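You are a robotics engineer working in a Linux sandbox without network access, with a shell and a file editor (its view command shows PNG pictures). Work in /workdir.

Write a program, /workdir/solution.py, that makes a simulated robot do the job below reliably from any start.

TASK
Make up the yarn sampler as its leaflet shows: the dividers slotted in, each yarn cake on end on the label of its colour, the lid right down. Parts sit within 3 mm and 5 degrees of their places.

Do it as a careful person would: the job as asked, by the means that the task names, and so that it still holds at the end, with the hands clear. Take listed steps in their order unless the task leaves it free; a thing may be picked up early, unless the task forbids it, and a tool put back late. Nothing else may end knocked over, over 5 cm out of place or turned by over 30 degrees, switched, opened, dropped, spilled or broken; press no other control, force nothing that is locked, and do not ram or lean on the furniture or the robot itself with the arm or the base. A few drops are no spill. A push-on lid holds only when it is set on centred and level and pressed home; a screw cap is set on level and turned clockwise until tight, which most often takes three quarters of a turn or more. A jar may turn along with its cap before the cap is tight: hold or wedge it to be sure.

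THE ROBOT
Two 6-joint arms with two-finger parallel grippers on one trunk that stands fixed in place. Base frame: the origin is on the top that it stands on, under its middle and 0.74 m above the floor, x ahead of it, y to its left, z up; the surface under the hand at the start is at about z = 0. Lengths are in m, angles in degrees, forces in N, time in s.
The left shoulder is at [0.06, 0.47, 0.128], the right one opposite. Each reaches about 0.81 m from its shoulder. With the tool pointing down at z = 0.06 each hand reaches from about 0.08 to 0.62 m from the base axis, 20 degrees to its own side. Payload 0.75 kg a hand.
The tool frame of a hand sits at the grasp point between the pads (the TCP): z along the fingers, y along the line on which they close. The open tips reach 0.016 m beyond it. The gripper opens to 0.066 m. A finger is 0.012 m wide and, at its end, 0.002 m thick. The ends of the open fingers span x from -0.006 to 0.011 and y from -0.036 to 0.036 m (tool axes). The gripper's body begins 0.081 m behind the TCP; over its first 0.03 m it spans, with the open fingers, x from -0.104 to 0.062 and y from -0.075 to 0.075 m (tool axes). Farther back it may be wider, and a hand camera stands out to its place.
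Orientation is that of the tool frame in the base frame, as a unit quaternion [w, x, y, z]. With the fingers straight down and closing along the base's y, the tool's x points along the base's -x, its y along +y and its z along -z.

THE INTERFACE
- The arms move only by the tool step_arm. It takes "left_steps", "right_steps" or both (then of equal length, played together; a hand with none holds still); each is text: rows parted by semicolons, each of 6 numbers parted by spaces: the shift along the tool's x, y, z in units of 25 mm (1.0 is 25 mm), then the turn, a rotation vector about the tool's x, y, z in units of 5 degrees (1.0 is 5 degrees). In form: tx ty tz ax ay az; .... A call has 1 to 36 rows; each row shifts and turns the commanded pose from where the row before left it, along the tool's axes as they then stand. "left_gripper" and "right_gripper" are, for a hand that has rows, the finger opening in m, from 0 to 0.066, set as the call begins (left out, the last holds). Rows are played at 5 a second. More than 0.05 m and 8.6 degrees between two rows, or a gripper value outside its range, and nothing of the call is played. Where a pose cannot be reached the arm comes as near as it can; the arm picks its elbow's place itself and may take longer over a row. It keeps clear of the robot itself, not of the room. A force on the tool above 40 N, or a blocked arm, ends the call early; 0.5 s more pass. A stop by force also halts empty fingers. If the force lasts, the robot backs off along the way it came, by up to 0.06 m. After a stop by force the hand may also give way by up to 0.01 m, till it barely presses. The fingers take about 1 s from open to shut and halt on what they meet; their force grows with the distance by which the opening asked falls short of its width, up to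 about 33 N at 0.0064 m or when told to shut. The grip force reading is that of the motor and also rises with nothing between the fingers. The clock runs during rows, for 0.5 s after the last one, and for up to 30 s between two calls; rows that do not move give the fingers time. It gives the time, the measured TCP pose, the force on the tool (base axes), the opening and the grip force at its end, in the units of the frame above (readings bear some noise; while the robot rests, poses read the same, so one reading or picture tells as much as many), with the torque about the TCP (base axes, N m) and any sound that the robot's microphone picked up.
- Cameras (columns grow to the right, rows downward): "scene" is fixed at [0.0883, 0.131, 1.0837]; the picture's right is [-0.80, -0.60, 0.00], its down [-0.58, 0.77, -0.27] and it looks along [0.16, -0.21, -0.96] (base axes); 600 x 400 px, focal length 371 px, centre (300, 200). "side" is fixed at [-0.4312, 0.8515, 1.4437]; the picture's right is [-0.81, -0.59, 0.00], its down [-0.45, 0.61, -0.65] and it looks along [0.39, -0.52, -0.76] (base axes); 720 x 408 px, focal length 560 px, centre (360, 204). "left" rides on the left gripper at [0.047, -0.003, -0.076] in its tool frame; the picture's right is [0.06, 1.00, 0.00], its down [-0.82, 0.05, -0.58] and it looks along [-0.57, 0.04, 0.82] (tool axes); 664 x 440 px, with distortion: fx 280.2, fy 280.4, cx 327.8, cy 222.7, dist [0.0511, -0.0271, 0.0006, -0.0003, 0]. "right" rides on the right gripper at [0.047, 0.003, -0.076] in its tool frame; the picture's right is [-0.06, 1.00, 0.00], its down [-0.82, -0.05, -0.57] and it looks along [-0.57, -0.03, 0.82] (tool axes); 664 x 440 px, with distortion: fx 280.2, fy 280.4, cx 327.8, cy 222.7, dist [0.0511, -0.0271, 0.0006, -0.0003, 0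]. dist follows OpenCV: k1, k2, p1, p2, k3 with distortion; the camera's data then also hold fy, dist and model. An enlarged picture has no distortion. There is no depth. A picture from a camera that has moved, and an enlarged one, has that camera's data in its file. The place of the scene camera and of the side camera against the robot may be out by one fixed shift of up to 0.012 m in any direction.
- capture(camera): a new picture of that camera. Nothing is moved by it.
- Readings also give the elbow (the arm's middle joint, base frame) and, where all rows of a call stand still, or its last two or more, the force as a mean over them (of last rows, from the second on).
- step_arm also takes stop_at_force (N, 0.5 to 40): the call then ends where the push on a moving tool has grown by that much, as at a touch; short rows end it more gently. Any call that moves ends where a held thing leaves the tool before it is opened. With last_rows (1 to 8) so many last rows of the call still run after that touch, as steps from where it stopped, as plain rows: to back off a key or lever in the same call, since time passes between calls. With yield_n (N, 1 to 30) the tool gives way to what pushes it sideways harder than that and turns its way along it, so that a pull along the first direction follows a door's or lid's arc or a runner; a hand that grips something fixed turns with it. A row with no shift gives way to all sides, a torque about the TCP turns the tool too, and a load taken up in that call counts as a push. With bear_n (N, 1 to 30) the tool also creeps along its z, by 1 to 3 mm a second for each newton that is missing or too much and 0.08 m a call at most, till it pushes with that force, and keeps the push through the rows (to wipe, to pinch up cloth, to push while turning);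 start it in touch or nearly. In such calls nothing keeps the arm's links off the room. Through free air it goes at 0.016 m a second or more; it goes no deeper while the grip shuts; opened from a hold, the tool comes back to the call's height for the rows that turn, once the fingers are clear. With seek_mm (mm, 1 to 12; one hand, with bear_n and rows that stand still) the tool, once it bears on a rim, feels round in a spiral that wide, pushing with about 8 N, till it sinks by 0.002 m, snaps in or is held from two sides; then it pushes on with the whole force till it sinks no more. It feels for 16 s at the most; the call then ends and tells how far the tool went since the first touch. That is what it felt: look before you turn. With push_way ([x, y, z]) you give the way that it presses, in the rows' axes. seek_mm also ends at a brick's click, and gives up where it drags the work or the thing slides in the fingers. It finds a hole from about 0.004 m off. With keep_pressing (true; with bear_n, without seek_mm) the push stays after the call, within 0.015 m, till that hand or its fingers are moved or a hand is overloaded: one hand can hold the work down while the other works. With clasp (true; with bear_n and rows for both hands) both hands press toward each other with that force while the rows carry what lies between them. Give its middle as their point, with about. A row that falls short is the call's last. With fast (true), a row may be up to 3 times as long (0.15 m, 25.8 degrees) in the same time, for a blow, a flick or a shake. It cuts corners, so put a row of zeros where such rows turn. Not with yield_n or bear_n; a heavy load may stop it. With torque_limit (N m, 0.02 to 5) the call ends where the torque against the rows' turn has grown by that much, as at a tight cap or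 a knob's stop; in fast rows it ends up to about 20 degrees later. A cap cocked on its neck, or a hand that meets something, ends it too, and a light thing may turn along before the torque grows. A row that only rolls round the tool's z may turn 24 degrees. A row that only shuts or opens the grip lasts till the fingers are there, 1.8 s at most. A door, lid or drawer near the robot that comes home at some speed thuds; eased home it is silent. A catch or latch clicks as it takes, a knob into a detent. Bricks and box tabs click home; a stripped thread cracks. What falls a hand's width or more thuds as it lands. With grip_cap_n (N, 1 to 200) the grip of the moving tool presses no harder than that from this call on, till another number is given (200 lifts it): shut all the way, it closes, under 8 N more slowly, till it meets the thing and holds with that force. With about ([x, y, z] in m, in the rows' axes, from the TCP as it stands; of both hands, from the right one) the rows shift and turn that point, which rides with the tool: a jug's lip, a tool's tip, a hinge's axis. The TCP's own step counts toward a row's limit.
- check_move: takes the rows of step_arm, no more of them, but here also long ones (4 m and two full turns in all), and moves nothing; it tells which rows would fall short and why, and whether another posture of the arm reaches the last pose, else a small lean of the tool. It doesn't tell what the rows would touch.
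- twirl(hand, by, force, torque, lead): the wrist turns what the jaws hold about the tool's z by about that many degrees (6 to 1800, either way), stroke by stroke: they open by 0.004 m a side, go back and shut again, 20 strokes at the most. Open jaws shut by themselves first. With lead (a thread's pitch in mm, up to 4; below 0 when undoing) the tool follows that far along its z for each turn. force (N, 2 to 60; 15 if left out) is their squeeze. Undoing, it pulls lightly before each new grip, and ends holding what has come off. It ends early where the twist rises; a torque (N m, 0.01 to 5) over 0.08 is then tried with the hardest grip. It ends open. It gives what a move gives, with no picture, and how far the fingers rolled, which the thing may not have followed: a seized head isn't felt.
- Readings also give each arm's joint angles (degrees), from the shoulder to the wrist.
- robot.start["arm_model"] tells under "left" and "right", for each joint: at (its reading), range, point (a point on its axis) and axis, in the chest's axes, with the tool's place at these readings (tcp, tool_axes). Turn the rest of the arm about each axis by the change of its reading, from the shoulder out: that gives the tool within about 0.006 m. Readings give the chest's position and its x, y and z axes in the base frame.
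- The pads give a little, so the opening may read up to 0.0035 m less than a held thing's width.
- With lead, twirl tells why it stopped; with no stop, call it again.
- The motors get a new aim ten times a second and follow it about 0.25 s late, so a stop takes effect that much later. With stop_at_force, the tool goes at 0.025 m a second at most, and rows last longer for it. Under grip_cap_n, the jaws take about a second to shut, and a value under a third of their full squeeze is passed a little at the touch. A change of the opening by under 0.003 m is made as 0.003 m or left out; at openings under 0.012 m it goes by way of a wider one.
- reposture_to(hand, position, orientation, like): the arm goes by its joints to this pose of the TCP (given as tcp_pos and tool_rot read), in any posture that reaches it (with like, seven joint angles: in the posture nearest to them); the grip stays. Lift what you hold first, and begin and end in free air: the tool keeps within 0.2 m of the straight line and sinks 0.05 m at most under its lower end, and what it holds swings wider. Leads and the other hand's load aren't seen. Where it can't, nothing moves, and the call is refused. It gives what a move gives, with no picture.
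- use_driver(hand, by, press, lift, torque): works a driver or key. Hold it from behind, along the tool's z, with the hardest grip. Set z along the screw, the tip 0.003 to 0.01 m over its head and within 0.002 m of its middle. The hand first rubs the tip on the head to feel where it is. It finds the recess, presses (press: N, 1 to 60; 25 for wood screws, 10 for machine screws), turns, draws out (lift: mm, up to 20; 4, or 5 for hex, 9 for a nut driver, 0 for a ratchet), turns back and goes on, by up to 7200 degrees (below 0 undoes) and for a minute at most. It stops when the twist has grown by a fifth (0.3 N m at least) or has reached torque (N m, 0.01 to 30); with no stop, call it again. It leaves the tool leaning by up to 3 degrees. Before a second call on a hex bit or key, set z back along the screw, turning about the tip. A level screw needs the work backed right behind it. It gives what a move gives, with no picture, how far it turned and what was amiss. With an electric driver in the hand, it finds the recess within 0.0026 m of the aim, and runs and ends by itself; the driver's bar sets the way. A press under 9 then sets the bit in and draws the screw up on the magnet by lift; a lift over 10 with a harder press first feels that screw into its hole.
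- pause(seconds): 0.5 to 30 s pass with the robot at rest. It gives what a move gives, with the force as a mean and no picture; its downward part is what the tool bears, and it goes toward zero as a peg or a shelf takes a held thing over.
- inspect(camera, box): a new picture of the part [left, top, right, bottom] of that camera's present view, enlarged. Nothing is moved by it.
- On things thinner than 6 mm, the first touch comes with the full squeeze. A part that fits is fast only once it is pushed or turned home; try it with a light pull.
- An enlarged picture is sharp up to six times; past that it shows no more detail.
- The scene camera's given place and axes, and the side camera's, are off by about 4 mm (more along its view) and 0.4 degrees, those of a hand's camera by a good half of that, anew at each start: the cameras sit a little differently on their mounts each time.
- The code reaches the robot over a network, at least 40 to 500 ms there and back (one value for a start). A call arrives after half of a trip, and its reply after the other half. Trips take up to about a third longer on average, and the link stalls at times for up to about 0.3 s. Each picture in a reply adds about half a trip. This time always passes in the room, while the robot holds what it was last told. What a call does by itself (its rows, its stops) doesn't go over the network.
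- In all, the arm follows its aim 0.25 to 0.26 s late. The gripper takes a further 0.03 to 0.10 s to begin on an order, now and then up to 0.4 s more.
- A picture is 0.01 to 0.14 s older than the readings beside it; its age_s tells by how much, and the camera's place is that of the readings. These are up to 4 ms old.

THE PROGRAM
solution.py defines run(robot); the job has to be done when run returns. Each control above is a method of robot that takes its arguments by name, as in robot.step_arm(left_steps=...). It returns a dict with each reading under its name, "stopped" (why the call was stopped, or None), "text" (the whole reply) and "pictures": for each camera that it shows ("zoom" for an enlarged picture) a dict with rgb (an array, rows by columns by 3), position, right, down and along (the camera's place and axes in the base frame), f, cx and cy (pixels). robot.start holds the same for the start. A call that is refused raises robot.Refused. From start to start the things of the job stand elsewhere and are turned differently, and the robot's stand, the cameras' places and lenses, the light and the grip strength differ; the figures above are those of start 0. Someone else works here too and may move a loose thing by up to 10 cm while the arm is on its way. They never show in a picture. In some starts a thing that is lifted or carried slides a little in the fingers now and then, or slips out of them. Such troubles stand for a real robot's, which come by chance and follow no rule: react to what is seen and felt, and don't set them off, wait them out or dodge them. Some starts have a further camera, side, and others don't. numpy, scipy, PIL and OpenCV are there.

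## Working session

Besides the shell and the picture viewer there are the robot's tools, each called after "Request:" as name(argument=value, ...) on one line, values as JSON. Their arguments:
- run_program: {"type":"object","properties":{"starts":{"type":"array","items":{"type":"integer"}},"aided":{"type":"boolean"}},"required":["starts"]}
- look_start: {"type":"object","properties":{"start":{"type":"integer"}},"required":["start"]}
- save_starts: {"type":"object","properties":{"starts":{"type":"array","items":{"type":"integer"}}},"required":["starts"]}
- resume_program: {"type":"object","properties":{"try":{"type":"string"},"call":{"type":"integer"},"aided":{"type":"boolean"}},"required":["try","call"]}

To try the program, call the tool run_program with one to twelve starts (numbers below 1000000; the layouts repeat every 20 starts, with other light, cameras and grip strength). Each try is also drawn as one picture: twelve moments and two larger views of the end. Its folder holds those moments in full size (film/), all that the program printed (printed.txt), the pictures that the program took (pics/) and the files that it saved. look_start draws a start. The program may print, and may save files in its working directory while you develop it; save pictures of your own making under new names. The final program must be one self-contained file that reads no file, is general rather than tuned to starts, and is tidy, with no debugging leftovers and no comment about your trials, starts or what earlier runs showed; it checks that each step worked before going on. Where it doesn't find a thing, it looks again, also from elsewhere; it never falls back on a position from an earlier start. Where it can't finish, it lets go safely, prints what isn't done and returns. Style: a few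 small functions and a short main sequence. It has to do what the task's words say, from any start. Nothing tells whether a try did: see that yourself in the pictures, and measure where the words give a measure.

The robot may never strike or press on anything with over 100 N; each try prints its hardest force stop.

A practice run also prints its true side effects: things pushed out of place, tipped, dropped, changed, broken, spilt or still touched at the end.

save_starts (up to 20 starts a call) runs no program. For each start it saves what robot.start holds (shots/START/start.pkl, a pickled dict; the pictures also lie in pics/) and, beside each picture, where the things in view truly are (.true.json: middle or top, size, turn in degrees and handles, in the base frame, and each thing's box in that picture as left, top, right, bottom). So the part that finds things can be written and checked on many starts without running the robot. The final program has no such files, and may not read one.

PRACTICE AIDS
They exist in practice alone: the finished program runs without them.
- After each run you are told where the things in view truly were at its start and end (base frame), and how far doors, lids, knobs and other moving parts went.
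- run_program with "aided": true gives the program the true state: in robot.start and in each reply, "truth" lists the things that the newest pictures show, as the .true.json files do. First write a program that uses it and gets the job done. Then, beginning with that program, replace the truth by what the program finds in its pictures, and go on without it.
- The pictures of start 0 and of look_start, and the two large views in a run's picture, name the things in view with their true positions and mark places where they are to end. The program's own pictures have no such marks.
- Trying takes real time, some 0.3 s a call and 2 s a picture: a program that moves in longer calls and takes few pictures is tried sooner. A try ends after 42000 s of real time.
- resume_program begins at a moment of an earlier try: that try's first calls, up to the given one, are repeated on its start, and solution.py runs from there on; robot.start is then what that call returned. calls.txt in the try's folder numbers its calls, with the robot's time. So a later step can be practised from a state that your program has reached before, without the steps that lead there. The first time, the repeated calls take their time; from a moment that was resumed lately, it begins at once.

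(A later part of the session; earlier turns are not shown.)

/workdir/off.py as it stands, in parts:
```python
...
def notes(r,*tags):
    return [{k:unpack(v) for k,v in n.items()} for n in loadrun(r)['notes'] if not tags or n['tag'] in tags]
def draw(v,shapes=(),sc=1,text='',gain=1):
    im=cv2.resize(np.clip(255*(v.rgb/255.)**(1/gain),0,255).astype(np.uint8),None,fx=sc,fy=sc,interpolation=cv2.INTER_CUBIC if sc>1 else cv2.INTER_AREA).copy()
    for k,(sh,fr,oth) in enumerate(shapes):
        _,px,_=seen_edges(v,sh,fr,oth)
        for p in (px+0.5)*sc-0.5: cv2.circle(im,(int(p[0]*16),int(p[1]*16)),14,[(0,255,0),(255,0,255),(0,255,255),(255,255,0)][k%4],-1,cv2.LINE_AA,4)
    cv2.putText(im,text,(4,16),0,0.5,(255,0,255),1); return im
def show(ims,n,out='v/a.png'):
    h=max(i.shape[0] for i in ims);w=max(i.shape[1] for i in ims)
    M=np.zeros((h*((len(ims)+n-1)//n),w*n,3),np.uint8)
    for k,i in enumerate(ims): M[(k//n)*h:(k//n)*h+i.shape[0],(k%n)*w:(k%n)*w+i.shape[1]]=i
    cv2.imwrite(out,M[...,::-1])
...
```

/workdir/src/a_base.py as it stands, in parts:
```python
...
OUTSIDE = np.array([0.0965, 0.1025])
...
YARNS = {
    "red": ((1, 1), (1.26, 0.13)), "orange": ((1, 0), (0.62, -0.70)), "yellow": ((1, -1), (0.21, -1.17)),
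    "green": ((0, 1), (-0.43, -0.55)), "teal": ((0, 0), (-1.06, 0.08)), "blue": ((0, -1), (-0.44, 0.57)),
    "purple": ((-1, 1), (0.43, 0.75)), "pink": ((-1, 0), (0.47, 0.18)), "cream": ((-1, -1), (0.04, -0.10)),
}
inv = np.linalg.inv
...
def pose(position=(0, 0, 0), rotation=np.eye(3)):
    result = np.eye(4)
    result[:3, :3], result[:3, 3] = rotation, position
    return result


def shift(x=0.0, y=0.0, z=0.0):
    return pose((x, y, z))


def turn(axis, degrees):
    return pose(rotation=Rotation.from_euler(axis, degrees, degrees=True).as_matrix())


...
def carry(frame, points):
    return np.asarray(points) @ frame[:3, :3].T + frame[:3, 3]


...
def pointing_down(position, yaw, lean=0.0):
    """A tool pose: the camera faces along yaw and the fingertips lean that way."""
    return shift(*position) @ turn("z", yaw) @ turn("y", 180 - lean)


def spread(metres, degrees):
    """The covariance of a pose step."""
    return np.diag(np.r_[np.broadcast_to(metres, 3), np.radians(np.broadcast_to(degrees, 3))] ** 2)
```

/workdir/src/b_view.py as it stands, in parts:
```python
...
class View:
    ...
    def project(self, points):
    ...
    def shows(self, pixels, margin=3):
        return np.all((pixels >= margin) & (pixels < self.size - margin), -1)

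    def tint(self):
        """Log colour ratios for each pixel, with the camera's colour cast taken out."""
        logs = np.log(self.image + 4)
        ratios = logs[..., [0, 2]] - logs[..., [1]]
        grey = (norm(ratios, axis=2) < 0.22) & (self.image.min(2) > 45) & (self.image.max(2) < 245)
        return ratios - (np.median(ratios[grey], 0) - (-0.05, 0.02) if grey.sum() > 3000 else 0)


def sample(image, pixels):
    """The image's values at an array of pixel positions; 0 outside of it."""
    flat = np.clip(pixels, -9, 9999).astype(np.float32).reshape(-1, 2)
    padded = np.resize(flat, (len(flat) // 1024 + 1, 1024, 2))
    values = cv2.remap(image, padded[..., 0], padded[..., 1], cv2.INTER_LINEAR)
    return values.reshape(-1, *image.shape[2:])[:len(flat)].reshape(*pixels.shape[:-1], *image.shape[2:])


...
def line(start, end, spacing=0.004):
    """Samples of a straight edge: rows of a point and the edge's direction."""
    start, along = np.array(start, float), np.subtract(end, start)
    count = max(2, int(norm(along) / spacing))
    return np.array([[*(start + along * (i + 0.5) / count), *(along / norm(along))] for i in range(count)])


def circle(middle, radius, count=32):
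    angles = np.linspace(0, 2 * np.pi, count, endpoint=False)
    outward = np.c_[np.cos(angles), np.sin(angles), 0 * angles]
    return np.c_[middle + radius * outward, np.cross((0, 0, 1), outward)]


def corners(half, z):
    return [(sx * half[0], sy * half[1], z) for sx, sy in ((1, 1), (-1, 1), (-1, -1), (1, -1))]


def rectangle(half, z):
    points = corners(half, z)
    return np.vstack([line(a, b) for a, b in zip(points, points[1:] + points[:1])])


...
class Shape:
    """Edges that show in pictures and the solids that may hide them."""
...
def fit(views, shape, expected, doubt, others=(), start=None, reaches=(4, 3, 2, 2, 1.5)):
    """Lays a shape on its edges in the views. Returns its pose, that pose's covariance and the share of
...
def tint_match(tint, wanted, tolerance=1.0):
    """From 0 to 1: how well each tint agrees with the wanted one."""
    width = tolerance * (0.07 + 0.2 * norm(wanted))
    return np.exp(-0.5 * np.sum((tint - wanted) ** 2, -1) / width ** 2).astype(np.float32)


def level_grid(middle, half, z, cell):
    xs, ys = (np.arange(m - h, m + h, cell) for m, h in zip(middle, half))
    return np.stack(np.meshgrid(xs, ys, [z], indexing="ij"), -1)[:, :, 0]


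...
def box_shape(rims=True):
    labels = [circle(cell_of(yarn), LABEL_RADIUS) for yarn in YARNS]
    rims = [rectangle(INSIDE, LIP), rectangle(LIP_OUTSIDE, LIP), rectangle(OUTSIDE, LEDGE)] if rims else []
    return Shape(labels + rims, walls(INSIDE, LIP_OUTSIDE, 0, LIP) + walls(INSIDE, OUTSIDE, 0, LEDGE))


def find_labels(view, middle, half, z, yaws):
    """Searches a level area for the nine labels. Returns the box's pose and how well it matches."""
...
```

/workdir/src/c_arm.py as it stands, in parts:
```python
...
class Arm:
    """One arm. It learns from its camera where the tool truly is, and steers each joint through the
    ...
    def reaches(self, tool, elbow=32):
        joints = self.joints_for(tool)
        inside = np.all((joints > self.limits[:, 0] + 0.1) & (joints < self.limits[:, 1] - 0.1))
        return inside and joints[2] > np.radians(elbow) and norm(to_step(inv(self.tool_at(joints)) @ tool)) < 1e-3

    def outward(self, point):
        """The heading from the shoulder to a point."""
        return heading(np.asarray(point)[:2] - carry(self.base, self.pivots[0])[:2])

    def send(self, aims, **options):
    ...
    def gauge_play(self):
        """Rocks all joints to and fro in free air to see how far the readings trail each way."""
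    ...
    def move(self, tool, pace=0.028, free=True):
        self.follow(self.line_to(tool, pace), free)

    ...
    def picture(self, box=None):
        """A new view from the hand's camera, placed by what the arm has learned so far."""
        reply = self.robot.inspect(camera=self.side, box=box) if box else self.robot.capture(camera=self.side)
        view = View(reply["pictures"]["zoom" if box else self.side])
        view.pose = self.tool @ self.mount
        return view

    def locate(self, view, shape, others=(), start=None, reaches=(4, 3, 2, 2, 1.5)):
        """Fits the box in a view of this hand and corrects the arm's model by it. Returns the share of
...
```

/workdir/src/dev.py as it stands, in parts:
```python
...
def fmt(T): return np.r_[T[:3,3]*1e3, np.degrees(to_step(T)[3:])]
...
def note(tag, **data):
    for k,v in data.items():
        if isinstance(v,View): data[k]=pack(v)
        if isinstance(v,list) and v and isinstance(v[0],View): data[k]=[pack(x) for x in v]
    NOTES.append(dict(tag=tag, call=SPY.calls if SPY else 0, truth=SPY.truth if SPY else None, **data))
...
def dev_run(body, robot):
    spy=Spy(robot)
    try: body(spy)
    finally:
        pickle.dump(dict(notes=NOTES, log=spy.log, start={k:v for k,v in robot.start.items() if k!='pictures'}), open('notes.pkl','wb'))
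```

```bash
cd /workdir && for s in 0 1 2 3; do head -8 runs/009_start$s/printed.txt; done; cat > t4.py <<'E'
exec(open('off.py').read())
ims=[]
for s in (0,1,2,3):
    n=notes('009_start%d'%s,'scene')[0]
    ims+=[draw(t,sc=0.75) for t in n['tiles']]
show(ims,3)
E
python t4.py
```

```text
box [334.75 -58.34   8.03  -0.01   0.15  -0.02] 0.69084513 0.9882903981264637
play [0.41 1.52 0.25 0.26 0.52 0.57] [-0.21 -0.47  0.1  -0.21 -0.18 -0.22]
[-4. 26.  0.  0.  0.  1.] 0.8193558
left 0 share 0.92 innov [-8.8  11.45  8.9  -1.82 -0.63  1.64] miss [-17.07  -9.87  -3.54  -0.51  -2.18   1.77]
left 1 share 0.90 innov [ 3.09 -2.39 -1.05 -0.3  -0.12 -0.03] miss [ 2.61 -1.05  1.99  0.39  0.04  0.1 ]
left 2 share 0.91 innov [ 0.73  0.37  0.02  0.16 -0.17 -0.05] miss [ 0.96 -2.12  2.51  0.89  0.37 -0.2 ]
left 3 share 0.90 innov [ 0.17 -0.23 -0.11 -0.03 -0.    0.14] miss [-3.73  0.37 -4.85 -0.03 -1.07  0.15]
left 4 share 0.96 innov [-0.25  0.14 -0.46  0.01 -0.11 -0.17] miss [ 1.62 -0.27  3.54 -0.05  1.09 -0.18]
box [321.1  -35.29  11.22   0.19   0.12  -0.16] 0.79513174 0.9754098360655737
play [0.57 1.1  0.72 0.06 0.36 0.68] [-0.27 -0.65  0.35 -0.08 -0.44 -0.23]
[26.  8.  0.  0.  0.  0.] 0.7450403
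left 0 share 0.96 innov [-11.38 -11.46  -6.6   -1.34  -2.85  -0.73] miss [ 10.19 -15.07  -3.3    2.52  -1.6    1.26]
left 1 share 0.22 innov [-0.  0.  0. -0. -0. -0.] miss [ 1.3  -0.27  2.45  0.13  0.2  -0.3 ]
left 2 share 0.24 innov [ 0. -0.  0. -0. -0.  0.] miss [ 2.06  0.06 -0.51  0.3   0.26 -0.18]
left 3 share 0.92 innov [ 0.49  1.44  0.58 -0.03 -0.04  0.4 ] miss [-1.75 -1.17  0.13  0.06 -0.05  0.38]
left 4 share 0.94 innov [-0.14 -1.75  1.64  0.18  0.1  -0.27] miss [ 2.57  0.12  0.55 -0.25 -0.06 -0.46]
box [338.97 -41.89  12.26   0.42  -0.11   0.1 ] 0.74833065 0.9630512514898689
play [0.58 1.12 0.71 0.27 0.2  0.59] [ 0.08  0.52 -0.1  -1.1   0.   -0.12]
[-22. -12.   0.   0.   0.   1.] 0.7674948
left 0 share 0.87 innov [0.98 1.33 6.4  0.22 4.54 4.45] miss [-4.57  7.21  3.67 -5.98  0.68  1.11]
left 1 share 0.87 innov [-1.86 -3.28 -0.32  0.02  0.23 -0.01] miss [-2.85 -1.75 -2.42  0.42  0.11 -0.49]
left 2 share 0.92 innov [ 1.17  0.37  0.53  0.18 -0.23 -0.07] miss [ 0.23 -1.04  1.2   0.59  0.49 -0.08]
left 3 share 0.84 innov [ 0.6  -1.26 -0.61 -0.05 -0.02 -0.14] miss [-0.33  1.64  0.87  0.05 -0.3  -0.38]
left 4 share 0.95 innov [-0.23  0.23 -0.37  0.03 -0.06 -0.08] miss [-0.56 -1.45 -3.38  0.05 -0.13  0.55]
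box [329.55 -38.2    9.32  -0.12   0.03  -0.03] 0.7394471 0.9609467455621302
play [0.45 1.42 0.4  0.22 0.38 0.38] [-0.21 -0.53  0.24 -0.18 -0.28 -0.17]
[ 4.  2.  0.  0.  0. -2.] 0.7622055
left 0 share 0.95 innov [-8.43 -8.38 -7.78 -1.66  0.79 -1.12] miss [ 8.   -7.06 -6.7  -0.15 -1.99 -1.46]
left 1 share 0.92 innov [-3.21 -2.59 -1.01  0.    0.19  0.03] miss [ 0.79 -2.43  3.58 -0.35  0.15 -0.06]
left 2 share 0.89 innov [ 0.74 -0.82 -0.7   0.04  0.03  0.16] miss [ 1.74  0.26 -1.04 -0.07 -0.18 -0.01]
left 3 share 0.94 innov [ 0.27 -0.85 -1.49 -0.05 -0.08 -0.17] miss [-0.29  0.11 -1.1   0.04 -0.42  0.07]
left 4 share 0.95 innov [ 0.04 -0.25  0.47  0.09 -0.03  0.03] miss [ 0.76  0.42  4.69 -0.12  0.66 -0.06]
```

View /workdir/v/a.png

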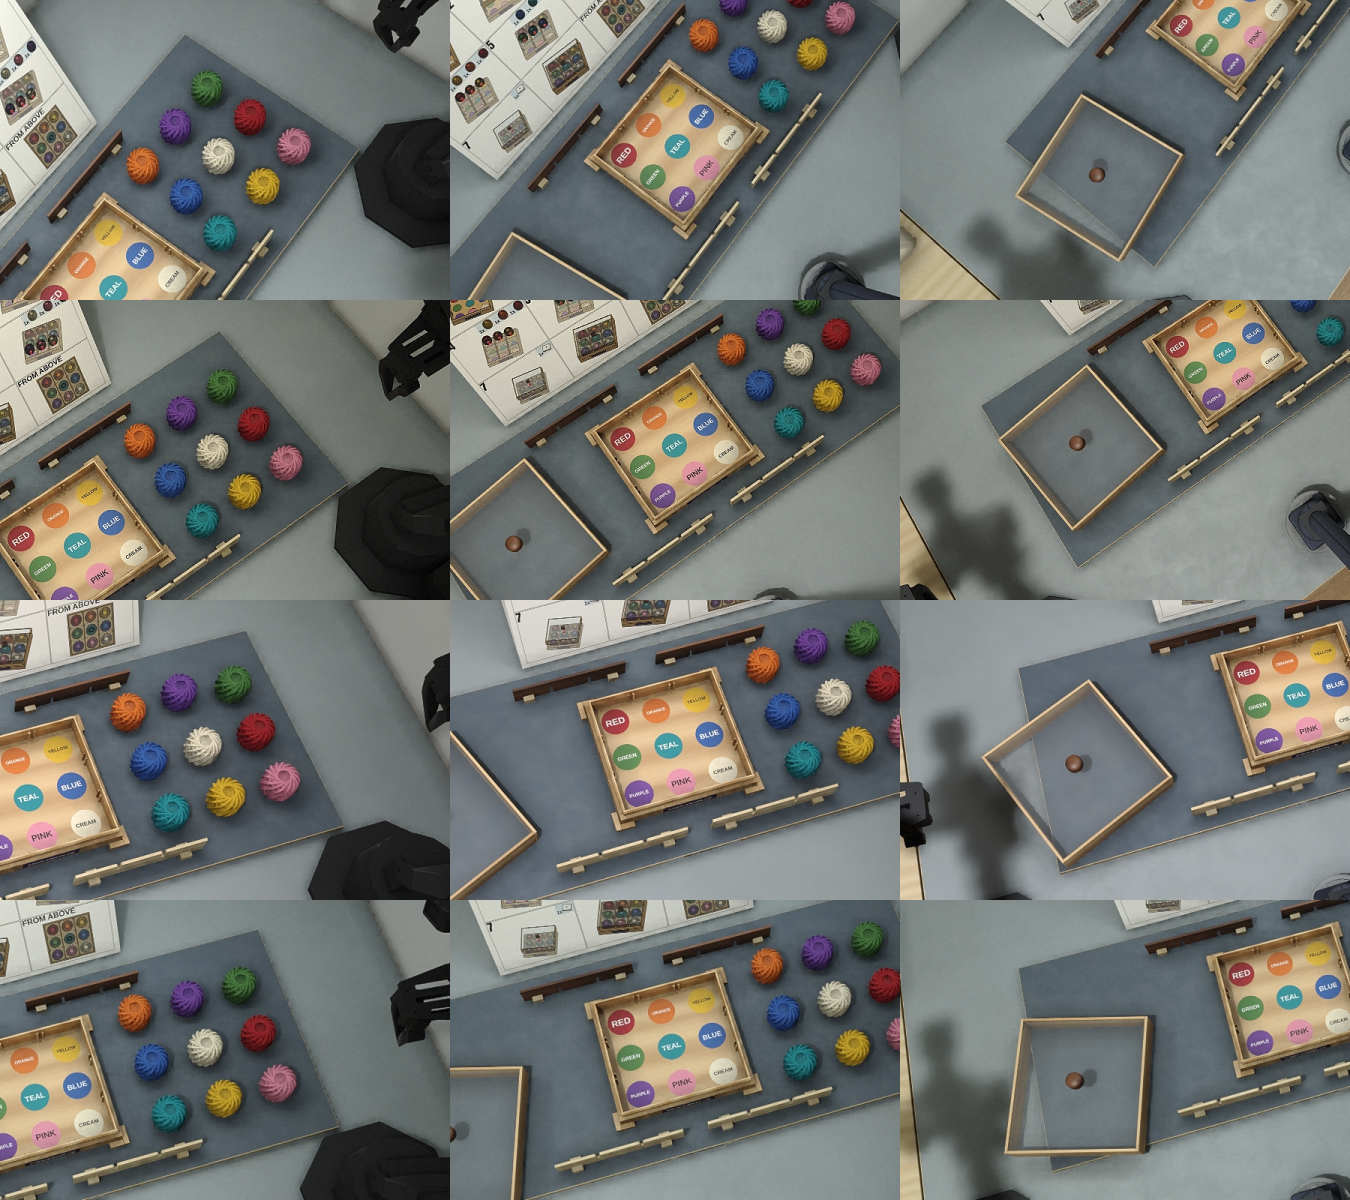

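```bash
cd /workdir && cat > t4.py <<'E'
exec(open('off.py').read())
ims=[draw(n['view'],sc=0.68) for n in notes('009_start0','div','lid','cake')]+[draw(n['view'],sc=0.68) for n in notes('009_start2','div','lid','cake')[::3]]
show(ims,3)
E
python t4.py
```

```text
(no output)
```

View /workdir/v/a.png

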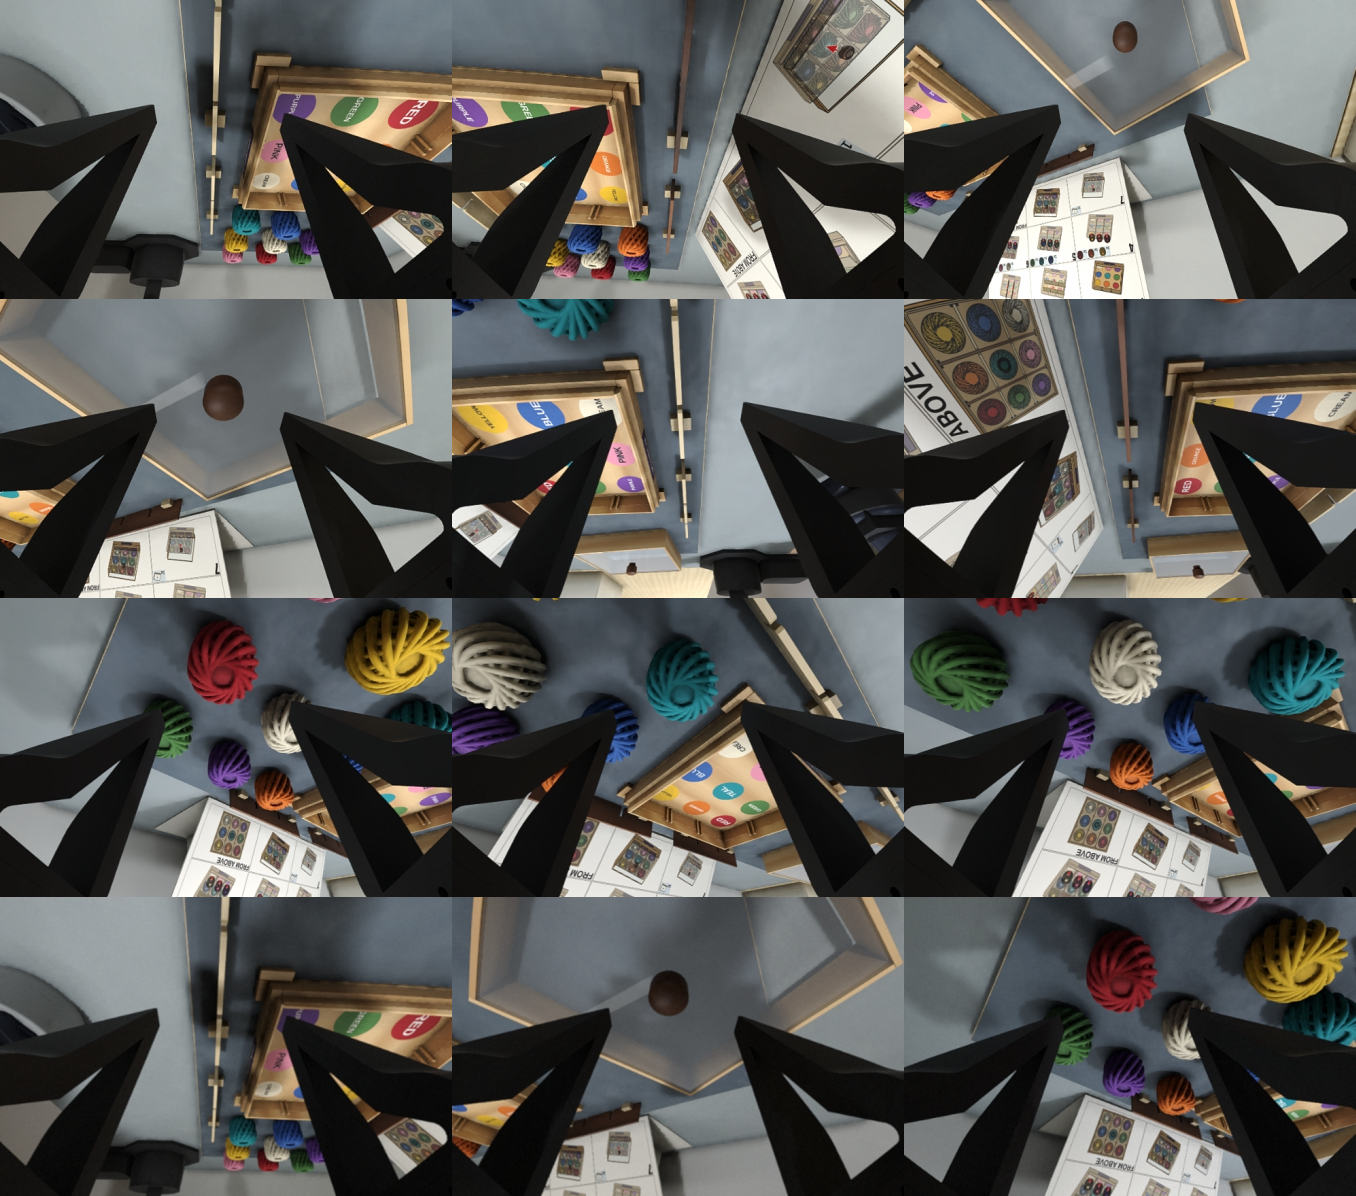

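```bash
cd /workdir && cat > t5.py <<'E'
exec(open('off.py').read())
W=inv(shift(0.335,-0.044,0.011))
names=list(YARNS)
ims=[]
for s in (0,2,3):
  for n,y in zip(notes('009_start%d'%s,'cake'),names[::4]):
    v=n['view']; c=carry(W,n['thing']['centre']); c[2]=0
    p=v.project(c+(0,0,0.022)); x0,y0=int(p[0])-75,max(0,int(p[1])-75)
    zs=np.linspace(0.0005,0.0435,23); rs=0.025*(1-np.abs(zs/0.022-1)**3.0)**(1/3.0)
    pts=np.vstack([circle(c+(0,0,z),r,48)[:,:3] for z,r in zip(zs,rs)]); px=v.project(pts).astype(np.float32)
    hull=cv2.convexHull(px)[:,0]
    im=cv2.resize(v.rgb[y0:y0+150,x0:x0+150],None,fx=2,fy=2,interpolation=cv2.INTER_CUBIC).copy()
    cv2.polylines(im,[np.int32((hull-(x0,y0)+0.5)*2*16-8)],True,(0,255,0),1,cv2.LINE_AA,4)
    m=tint_match(v.tint(),YARNS[y][1])
    mm=cv2.resize((m[y0:y0+150,x0:x0+150]*255).astype(np.uint8),None,fx=2,fy=2)
    ims+=[im,np.dstack([mm]*3)]
show(ims[:12]+ims[-2:],4)
E
python t5.py
```

```text
(no output)
```

View /workdir/v/a.png

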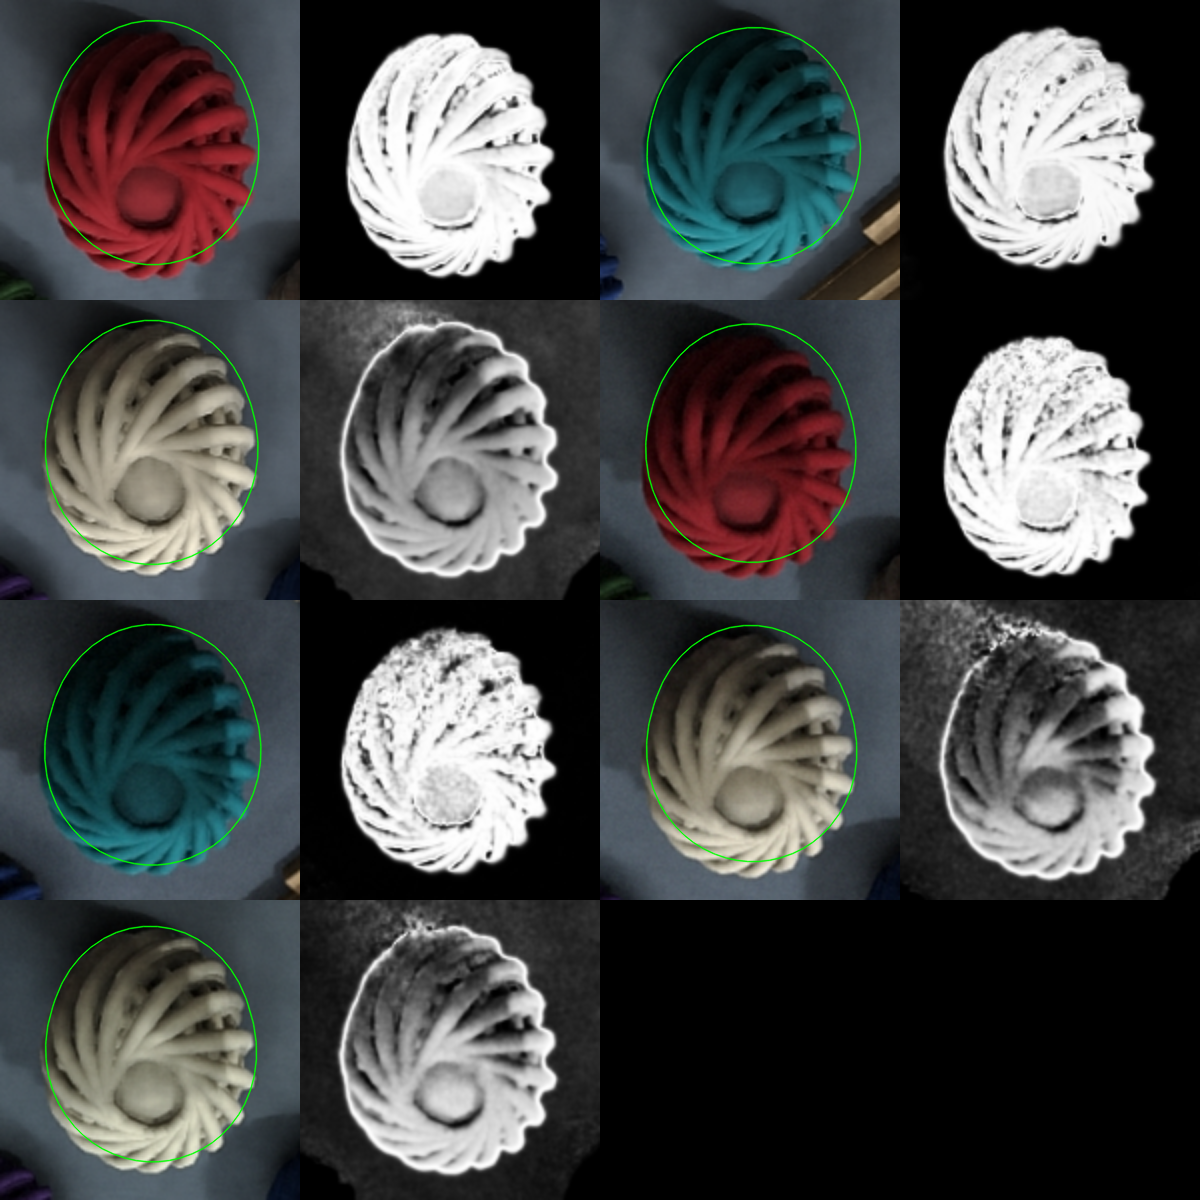

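```bash
cd /workdir && cat > t5.py <<'E'
exec(open('off.py').read())
W=inv(shift(0.335,-0.044,0.011))
names=list(YARNS)
cell=0.0004
def field(v,c,z,half=0.03):
    grid=level_grid(c[:2],(half,half),z,cell)
    grey=np.log(sample(v.image,v.project(grid)).max(-1)+8)
    gx,gy=np.gradient(grey); g=gx+1j*gy
    return grid,grey,g*g/(np.abs(g)**2+0.015**2)
k=np.arange(-55,56)*cell; X,Y=np.meshgrid(k,k,indexing='ij'); rho=np.hypot(X,Y); th=np.arctan2(Y,X)
prof=np.where((rho>0.007)&(rho<0.009),1,0)+0j
data=[]
for s in (0,1,2,3):
  for n,y in zip(notes('009_start%d'%s,'cake'),names[::4]):
    c=carry(W,n['thing']['centre']); data.append((s,y,c,n['view'],field(n['view'],c,0.043)))
bins=np.round(rho*1000).astype(int)
for it in range(4):
    K=prof*np.exp(2j*th); acc=0; ims=[]
    for s,y,c,v,(grid,grey,d) in data:
        sc=cv2.filter2D(d.real,-1,K.real)+cv2.filter2D(d.imag,-1,K.imag); sc=sc[55:-55,55:-55]/np.abs(K).sum()
        i,j=np.unravel_index(sc.argmax(),sc.shape)
        acc=acc+d[i:i+111,j:j+111]*np.exp(-2j*th)/len(data)
        if it in(0,3): print(s,y,(grid[i+55,j+55]-c)[:2]*1e3,'%.2f'%sc.max(),'ray',(c-v.pose[:3,3])[:2]/(v.pose[2,3]-0.043))
        g=np.dstack([cv2.normalize(grey,None,0,255,32).astype(np.uint8)]*3).copy(); cv2.circle(g,(int(j+55),int(i+55)),21,(0,255,0),1); ims+=[g,np.dstack([cv2.resize(cv2.normalize(sc,None,0,255,32).astype(np.uint8),(150,150))]*3)]
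    p=np.array([acc[bins==b].mean() if (bins==b).any() else 0 for b in range(40)])
    prof=np.where(bins<=19,p[bins],0)
print([(b,round(abs(p[b]),2),round(np.degrees(np.angle(p[b]))/2)) for b in range(4,23)])
show(ims,8)
E
python t5.py
```

```text
0 red [2.4 1.2] 0.80 ray [0.34 0.32]
0 teal [ 0.8 -0.8] 0.78 ray [0.37 0.4 ]
0 cream [0.8 0.4] 0.74 ray [0.35 0.32]
1 red [1.6 0. ] 0.81 ray [0.34 0.32]
1 teal [0.4 0. ] 0.71 ray [0.38 0.37]
1 cream [0.4 0. ] 0.66 ray [0.38 0.37]
2 red [2.8 1.2] 0.70 ray [0.4  0.34]
2 teal [1.2 0. ] 0.76 ray [0.39 0.36]
2 cream [2.  1.2] 0.72 ray [0.4  0.34]
3 red [1.6 0. ] 0.79 ray [0.36 0.32]
3 teal [-0.  -0.4] 0.70 ray [0.4  0.38]
3 cream [0.8 0.4] 0.72 ray [0.41 0.34]
0 red [2.4 0.8] 0.60 ray [0.34 0.32]
0 teal [ 0.8 -1.2] 0.59 ray [0.37 0.4 ]
0 cream [0.8 0.4] 0.54 ray [0.35 0.32]
1 red [1.6 0. ] 0.58 ray [0.34 0.32]
1 teal [0.8 0. ] 0.56 ray [0.38 0.37]
1 cream [0.4 0. ] 0.52 ray [0.38 0.37]
2 red [2.8 0.8] 0.56 ray [0.4  0.34]
2 teal [ 1.6 -0.4] 0.54 ray [0.39 0.36]
2 cream [2.  0.8] 0.52 ray [0.4  0.34]
3 red [1.6 0.4] 0.59 ray [0.36 0.32]
3 teal [ 0.4 -0.4] 0.57 ray [0.4  0.38]
3 cream [0.8 0.4] 0.54 ray [0.41 0.34]
[(4, np.float64(0.58), -1), (5, np.float64(0.73), 0), (6, np.float64(0.59), 0), (7, np.float64(0.47), -1), (8, np.float64(0.82), 1), (9, np.float64(0.59), 0), (10, np.float64(0.22), 6), (11, np.float64(0.24), 31), (12, np.float64(0.36), 35), (13, np.float64(0.47), 39), (14, np.float64(0.52), 46), (15, np.float64(0.6), 47), (16, np.float64(0.57), 44), (17, np.float64(0.57), 49), (18, np.float64(0.62), 49), (19, np.float64(0.56), 46), (20, np.float64(0.35), 38), (21, np.float64(0.3), 28), (22, np.float64(0.23), 30)]
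```

View /workdir/v/a.png

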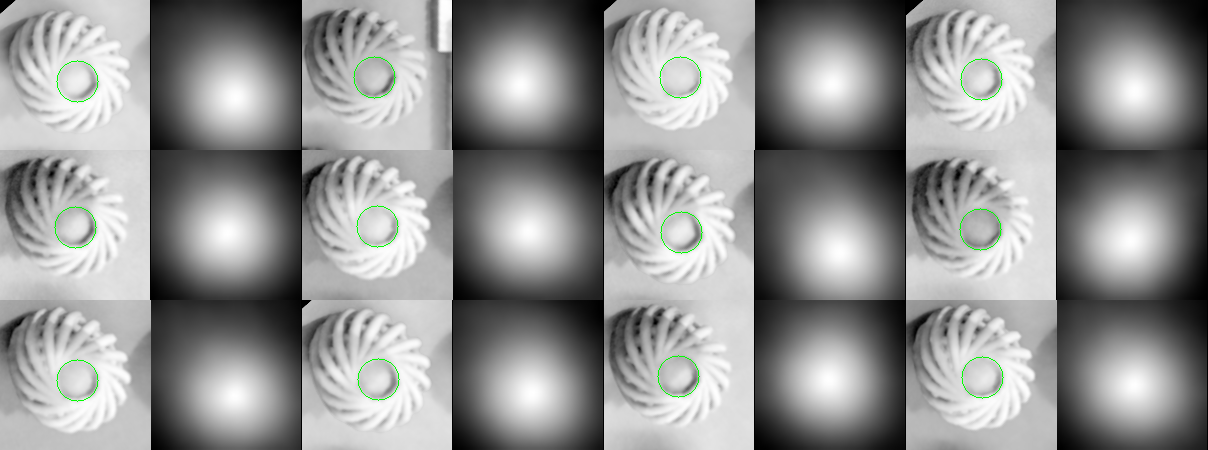

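```bash
cd /workdir && cat > t6.py <<'E'
exec(open('off.py').read())
W=inv(shift(0.335,-0.044,0.011))
# tints of things
for s in (0,1,2,3):
    n=notes('009_start%d'%s,'scene')[0]; T=n['tiles']; tr=n['truth']
    lid=[t for t in tr if 'lid' in t['name']][0]; L=shift(*carry(W,lid['centre'])[:2],0)@turn('z',lid['yaw']+90)
    def t(v,pts): 
        px=v.project(pts); px=px[v.shows(px)]; return np.r_[np.median(sample(v.tint(),px),0),np.median(sample(v.image,px).max(1))]
    print(s,'scene pale',t(T[1],line((-0.137,0.05,0.032),(-0.137,0.17,0.032))[:,:3]),'dark',t(T[1],line((0.14,0.05,0.032),(0.14,0.17,0.032))[:,:3]),'lid',t(T[2],carry(L,rectangle(OUTSIDE-0.002,0.04)[:,:3])),'knob',t(T[2],carry(L,circle((0,0,0.056),0.005)[:,:3])),'board',t(T[1],line((-0.115,0.15,0),(0.1,0.15,0))[:,:3]))
    for n in notes('009_start%d'%s,'div'):
        c=carry(W,n['thing']['centre']); c[2]=0.032; v=n['view']
        best=max((t(v,line(c+(dx,-0.07,0),c+(dx,0.07,0))[:,:3]) for dx in np.arange(-0.003,0.0031,0.001)),key=lambda r:r[0]-r[1]+r[2]/1000)
        print('   ',n['thing']['name'],best,'board',t(v,line(c+(0.018*np.sign(c[0]),-0.07,-0.032),c+(0.018*np.sign(c[0]),0.07,-0.032))[:,:3]))
    for n in notes('009_start%d'%s,'lid'):
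        v=n['view']; print('    lid',t(v,carry(L,rectangle(OUTSIDE-0.002,0.04)[:,:3])),'knob',t(v,carry(L,circle((0,0,0.056),0.005)[:,:3])))
ims=[]
for s in (0,2):
    lid=[t for t in notes('009_start%d'%s,'scene')[0]['truth'] if 'lid' in t['name']][0]; L=shift(*carry(W,lid['centre'])[:2],0)@turn('z',lid['yaw']+90)
    sh=Shape([rectangle(OUTSIDE,0.04),rectangle(OUTSIDE-0.005,0.04),rectangle(OUTSIDE,0),circle((0,0,0.056),0.01)])
    for n in notes('009_start%d'%s,'lid'): ims.append(draw(n['view'],[(sh,L,[])],1.05,gain=1.3))
show(ims,2)
E
python t6.py
```

```text
0 scene pale [  0.08  -0.15 211.17] dark [  0.19  -0.07 101.86] lid [  0.12  -0.18 194.13] knob [  0.3   -0.17 122.13] board [ -0.1    0.08 114.17]
    pale divider [  0.09  -0.2  182.84] board [-0.08  0.06 49.44]
    dark divider [ 0.19 -0.07 93.27] board [-0.09  0.09 89.12]
    pale divider [  0.08  -0.17 223.4 ] board [-0.09  0.07 95.87]
    dark divider [  0.28  -0.15 118.34] board [ -0.1    0.09 101.98]
    lid [  0.13  -0.21 202.79] knob [ 0.32 -0.17 81.41]
    lid [  0.12  -0.21 221.46] knob [ 0.32 -0.19 63.77]
1 scene pale [  0.07  -0.14 219.23] dark [ 0.2  -0.11 95.43] lid [  0.11  -0.18 200.9 ] knob [  0.29  -0.21 127.02] board [ -0.09   0.06 106.47]
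    pale divider [  0.1   -0.23 155.52] board [-0.08  0.05 40.75]
    dark divider [ 0.17 -0.08 80.67] board [-0.11  0.08 70.65]
    pale divider [  0.08  -0.17 204.18] board [-0.09  0.05 82.99]
    dark divider [  0.29  -0.19 114.17] board [-0.1   0.06 91.76]
    lid [  0.11  -0.19 158.42] knob [ 0.3  -0.16 79.31]
    lid [  0.08  -0.15 173.02] knob [ 0.3  -0.2  51.39]
2 scene pale [  0.09  -0.19 234.58] dark [ 0.24 -0.15 98.68] lid [  0.12  -0.19 211.65] knob [  0.3   -0.19 134.27] board [ -0.08   0.04 125.31]
    pale divider [  0.1   -0.23 154.23] board [-0.09  0.04 29.  ]
    dark divider [ 0.15 -0.07 71.93] board [-0.13  0.11 64.75]
    pale divider [  0.08  -0.17 208.15] board [-0.09  0.08 94.53]
    dark divider [  0.29  -0.18 114.28] board [-0.11  0.09 91.76]
    lid [-0.02 -0.01 97.58] knob [ 0.32 -0.17 53.04]
    lid [-0.04  0.01 98.94] knob [ 0.32 -0.19 47.1 ]
3 scene pale [  0.09  -0.18 215.41] dark [ 0.23 -0.13 91.07] lid [  0.12  -0.18 196.24] knob [  0.32  -0.2  118.45] board [ -0.08   0.04 115.63]
    pale divider [  0.09  -0.2  180.85] board [-0.08  0.05 43.99]
    dark divider [ 0.19 -0.07 80.03] board [-0.11  0.09 79.17]
    pale divider [  0.08  -0.17 206.46] board [-0.08  0.06 87.16]
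    dark divider [  0.29  -0.17 111.25] board [-0.11  0.09 94.04]
    lid [ -0.04   0.02 113.91] knob [ 0.31 -0.18 70.63]
    lid [ -0.09   0.06 108.36] knob [ 0.31 -0.19 54.14]
```

View /workdir/v/a.png

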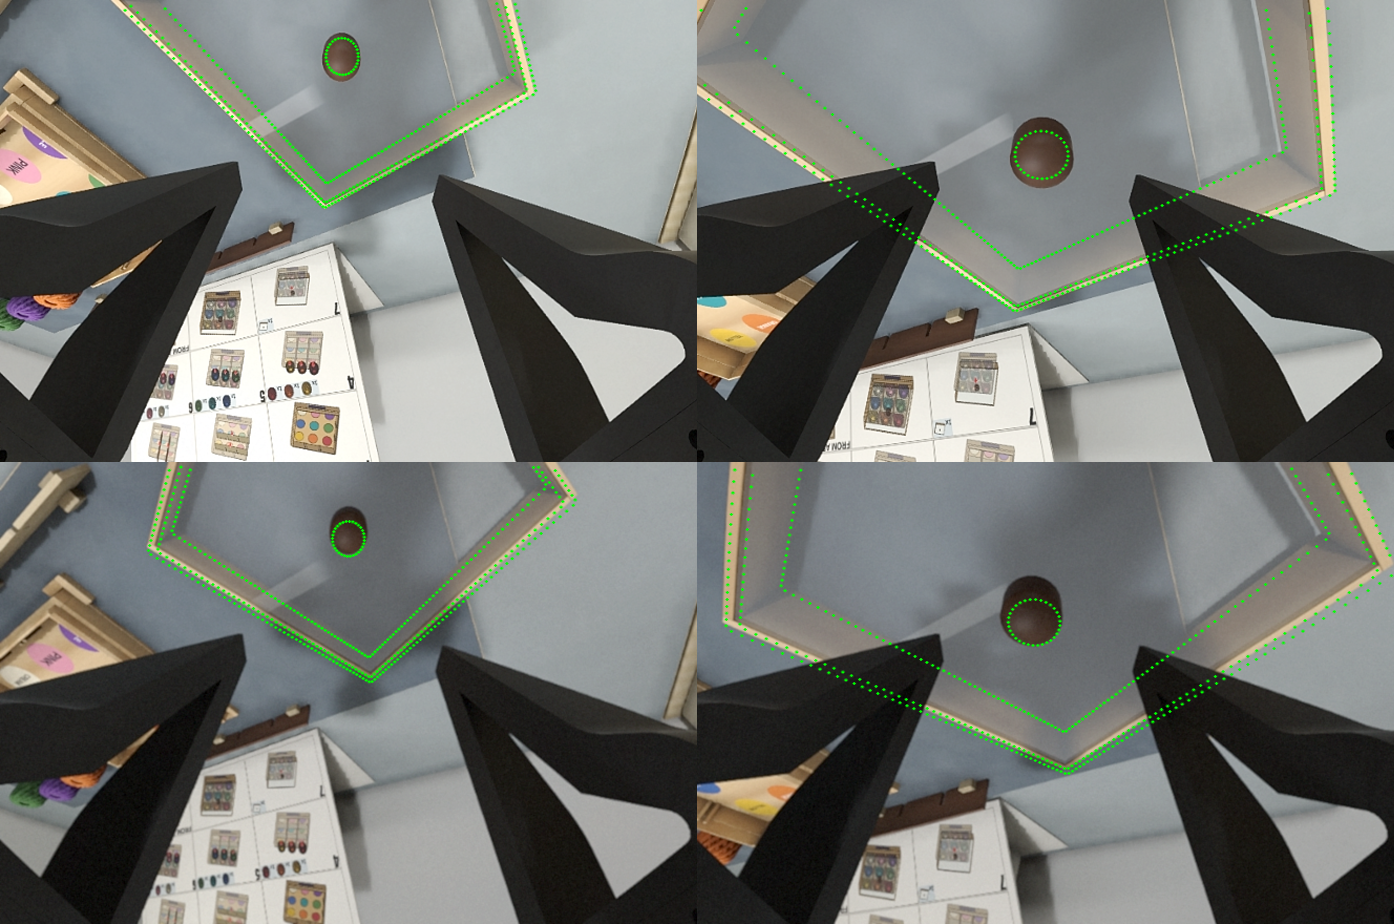

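```bash
cd /workdir && cat > src/x5.py <<'E'
def zoom_box(view,points):
    px=view.project(points); lo,hi=px.min(0),px.max(0); mid=(lo+hi)/2
    half=view.size/2*np.clip(np.max((hi-lo)/view.size),1/6,1)
    mid=np.clip(mid,half,view.size-half)
    return [float(v) for v in np.round(np.r_[mid-half,mid+half])]
def body(robot):
    arms={s:Arm(robot,s) for s in ('left','right')}
    for a,s in ((arms['left'],1),(arms['right'],-1)):
        a.move(pointing_down((0.2,s*0.5,0.25),0,0))
    B=shift(0.335,-0.044,0.011)
    for a in arms.values():
        a.base=inv(B); a.park=a.tool
    for a in (arms['left'],arms['right']):
        out=a.outward((0,0)); back=carry(turn('z',out),(-1,0,0))
        for k,(d,z,yaw,lean) in enumerate([(0.08,0.17,0,0),(0.05,0.11,80,0),(0.05,0.11,-80,0),(0.05,0.10,0,20),(0.05,0.08,0,-10)]):
            T=pointing_down(back*d+(0,0,z),out+yaw,lean)
            a.move(T)
            if k==0: a.gauge_play(); a.move(T)
            a.send([a.aim]); v=a.picture(); p0=v.pose
            start,sc=find_labels(v,(0,0),(0.16,0.16),0,np.arange(-10,10.1,1))
            start=fit([v],box_shape(False),start,spread(0.02,5),reaches=(10,8,8,6,6,4,4,3,2))[0]
            sh=a.locate(v,box_shape(),start=start,reaches=(2,2,1.5,1.5))
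            print(a.side,k,'share %.2f'%sh,'innov',fmt(inv(p0)@v.pose))
        if a.side=='left':
            looks=[((0,0.30,0.20),-90,10),((0,0.22,0.17),-90,0),((-0.02,0.40,0.2),-90,25),((-0.2,0.2,0.16),-10,25),((-0.22,0.25,0.12),-25,35),((0,0.26,0.13),-90,35)]
        else:
            looks=[((0,-0.05,0.17),90,10),((0,-0.15,0.15),90,35),((-0.02,-0.22,0.13),85,40),((-0.2,-0.05,0.15),40,35),((-0.23,-0.1,0.12),10,30)]
        for eye,yaw,lean in looks:
            T=pointing_down((0,0,0),yaw,lean); T=shift(*(np.array(eye)-(T@a.mount)[:3,3]))@T
            if not a.reaches(T) or T[2,3]<0.075: print('skip',eye,T[2,3]); continue
            a.move(shift(z=0.04)@T); a.move(T); a.send([a.aim]*2); v=a.picture(); p0=v.pose
            sh=a.locate(v,box_shape(),reaches=(6,4,3,2,2,1.5,1.5)); print(eye,sh,fmt(inv(p0)@v.pose))
            zs=[]
            for c in ((0,0.10,0.02),(0,0.165,0.02),(0,0.265,0.045),(-0.137,0.112 if a.side=='left' else -0.08,0.016)):
                if v.shows(v.project(np.array(c)),20):
                    z=a.picture(zoom_box(v,np.array([c])+np.array(corners((0.035,0.03),0.0)))); z.pose=v.pose; zs.append(z)
            note('geo',view=v,zooms=zs)
            a.move(shift(z=0.04)@T)
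        a.move(a.park)
def run(robot): dev_run(body,robot)
E
cat src/a_base.py src/b_view.py src/c_arm.py src/dev.py src/x5.py > solution.py
```

```text
(no output)
```

Request:
run_program(starts=[19])

```text
start 19: the program crashed; ended at 248 s after 145 calls; force stops 0; side effects: none; picture: runs/010_start19/film.png
truly, at the start (base frame, m): pale divider middle [0.198, 0.068, 0.027], turned -90.0 degrees; dark divider middle [0.475, 0.068, 0.027], turned -90.0 degrees; pale divider middle [0.198, -0.156, 0.027], turned -90.0 degrees; dark divider middle [0.475, -0.156, 0.027], turned -90.0 degrees; sample cake middle [0.333, -0.383, 0.033], turned -90.0 degrees; sample cake middle [0.415, -0.219, 0.033], turned -50.0 degrees; sample cake middle [0.251, -0.301, 0.033], turned -10.0 degrees; sample cake middle [0.415, -0.383, 0.033], turned 30.0 degrees; sample cake middle [0.251, -0.219, 0.033], turned 70.0 degrees; sample cake middle [0.333, -0.219, 0.033], turned 110.0 degrees; sample cake middle [0.415, -0.301, 0.033], turned 150.0 degrees; sample cake middle [0.251, -0.383, 0.033], turned -170.0 degrees; sample cake middle [0.333, -0.301, 0.033], turned -130.0 degrees; sampler lid middle [0.335, 0.221, 0.041], turned -90.0 degrees; yellow baby jumper middle [0.622, 0.741, 0.029], its own corners (two of the hem, then the upper outer ends) [[0.58, 0.812, 0.006], [0.688, 0.631, 0.009], [0.673, 0.771, 0.008], [0.665, 0.769, 0.005]], the middle of its top edge [0.659, 0.798, 0.019], 21% lying open; finishing basket middle [0.625, 0.725, 0.04], turned -90.0 degrees
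truly, at the end (base frame, m): pale divider middle [0.198, 0.068, 0.027], turned -90.0 degrees; dark divider middle [0.475, 0.068, 0.027], turned -90.0 degrees; pale divider middle [0.198, -0.156, 0.027], turned -90.0 degrees; dark divider middle [0.475, -0.156, 0.027], turned -90.0 degrees; sample cake middle [0.333, -0.383, 0.033], turned -90.0 degrees; sample cake middle [0.415, -0.219, 0.033], turned -50.0 degrees; sample cake middle [0.251, -0.301, 0.033], turned -10.0 degrees; sample cake middle [0.415, -0.383, 0.033], turned 30.0 degrees; sample cake middle [0.251, -0.219, 0.033], turned 70.0 degrees; sample cake middle [0.333, -0.219, 0.033], turned 110.0 degrees; sample cake middle [0.415, -0.301, 0.033], turned 150.0 degrees; sample cake middle [0.251, -0.383, 0.033], turned -170.0 degrees; sample cake middle [0.333, -0.301, 0.033], turned -130.0 degrees; sampler lid middle [0.335, 0.221, 0.041], turned -90.0 degrees; sampler box middle [0.335, -0.044, 0.028], turned -90.0 degrees; sampler board middle [0.34, -0.044, 0.011], turned -90.0 degrees
-0.41  0.62  0.66 -0.08  0.11  0.03]
left 2 share 0.94 innov [ 0.96  1.03  0.54  0.17 -0.02  0.08]
left 3 share 0.89 innov [ 0.2   0.07 -0.02 -0.03 -0.04 -0.22]
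left 4 share 0.95 innov [0.13 0.29 0.08 0.11 0.01 0.09]
(0, 0.3, 0.2) 0.8785046728971962 [-0.14  0.88  1.08 -0.03 -0.03  0.07]
(0, 0.22, 0.17) 0.9015873015873016 [-0.19 -0.79 -0.95 -0.01  0.03  0.01]
(-0.02, 0.4, 0.2) 0.6721804511278195 [ 0.05  0.78 -0.11 -0.05  0.07  0.06]
(-0.2, 0.2, 0.16) 0.5865384615384616 [0.33 0.09 0.49 0.06 0.01 0.14]
(-0.22, 0.25, 0.12) 0.5150501672240803 [ 0.23 -0.48 -0.14  0.13 -0.08  0.1 ]
(0, 0.26, 0.13) 0.8039927404718693 [-0.24  1.06  0.68  0.16  0.15  0.  ]
right 0 share 0.96 innov [ 5.02  1.8   4.91 -0.57 -1.54 -2.11]
right 1 share 0.93 innov [ 3.09 -0.21 -0.07  0.01 -0.05 -0.02]
right 2 share 0.93 innov [-0.28  1.48  0.74  0.2  -0.08  0.03]
right 3 share 0.94 innov [-0.23  0.02 -0.08  0.    0.03  0.09]
right 4 share 0.96 innov [ 0.19  0.31 -0.19  0.06 -0.01 -0.05]
(0, -0.05, 0.17) 0.9457142857142857 [-0.02  0.14  0.34 -0.04 -0.04 -0.01]
(0, -0.15, 0.15) 0.8976034858387799 [-0.29  0.42  0.07 -0.1  -0.07 -0.01]
(-0.02, -0.22, 0.13) 0.7781350482315113 [-0.72  0.19 -0.37 -0.1  -0.07 -0.03]
(-0.2, -0.05, 0.15) 0.4952681388012618 [-0.22 -0.95  0.82  0.23 -0.17 -0.17]
(-0.23, -0.1, 0.12) 0.7695390781563126 [-1.37 -0.05  0.51 -0.08 -0.06  0.03]
   !! stopped 145 stopped in row 18 (right hand): the arm was blocked; the commanded pose is now the measured one
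Traceback (most recent call last):
  File "solution.py", line 574, in run
    def run(robot): dev_run(body,robot)
                    ~~~~~~~^^^^^^^^^^^^
  File "solution.py", line 532, in dev_run
    try: body(spy)
         ~~~~^^^^^
  File "solution.py", line 573, in body
    a.move(a.park)
    ~~~~~~^^^^^^^^
  File "solution.py", line 452, in move
    self.follow(self.line_to(tool, pace), free)
    ~~~~~~~~~~~^^^^^^^^^^^^^^^^^^^^^^^^^^^^^^^^
  File "solution.py", line 418, in follow
    self.send(aims[k:k + 36])
    ~~~~~~~~~^^^^^^^^^^^^^^^^
  File "solution.py", line 403, in send
    raise Setback("the %s arm was stopped: %s" % (self.side, self.reply["stopped"]))
<run_path>.Setback: the right arm was stopped: stopped in row 18 (right hand): the arm was blocked; the commanded pose is now the measured one
```

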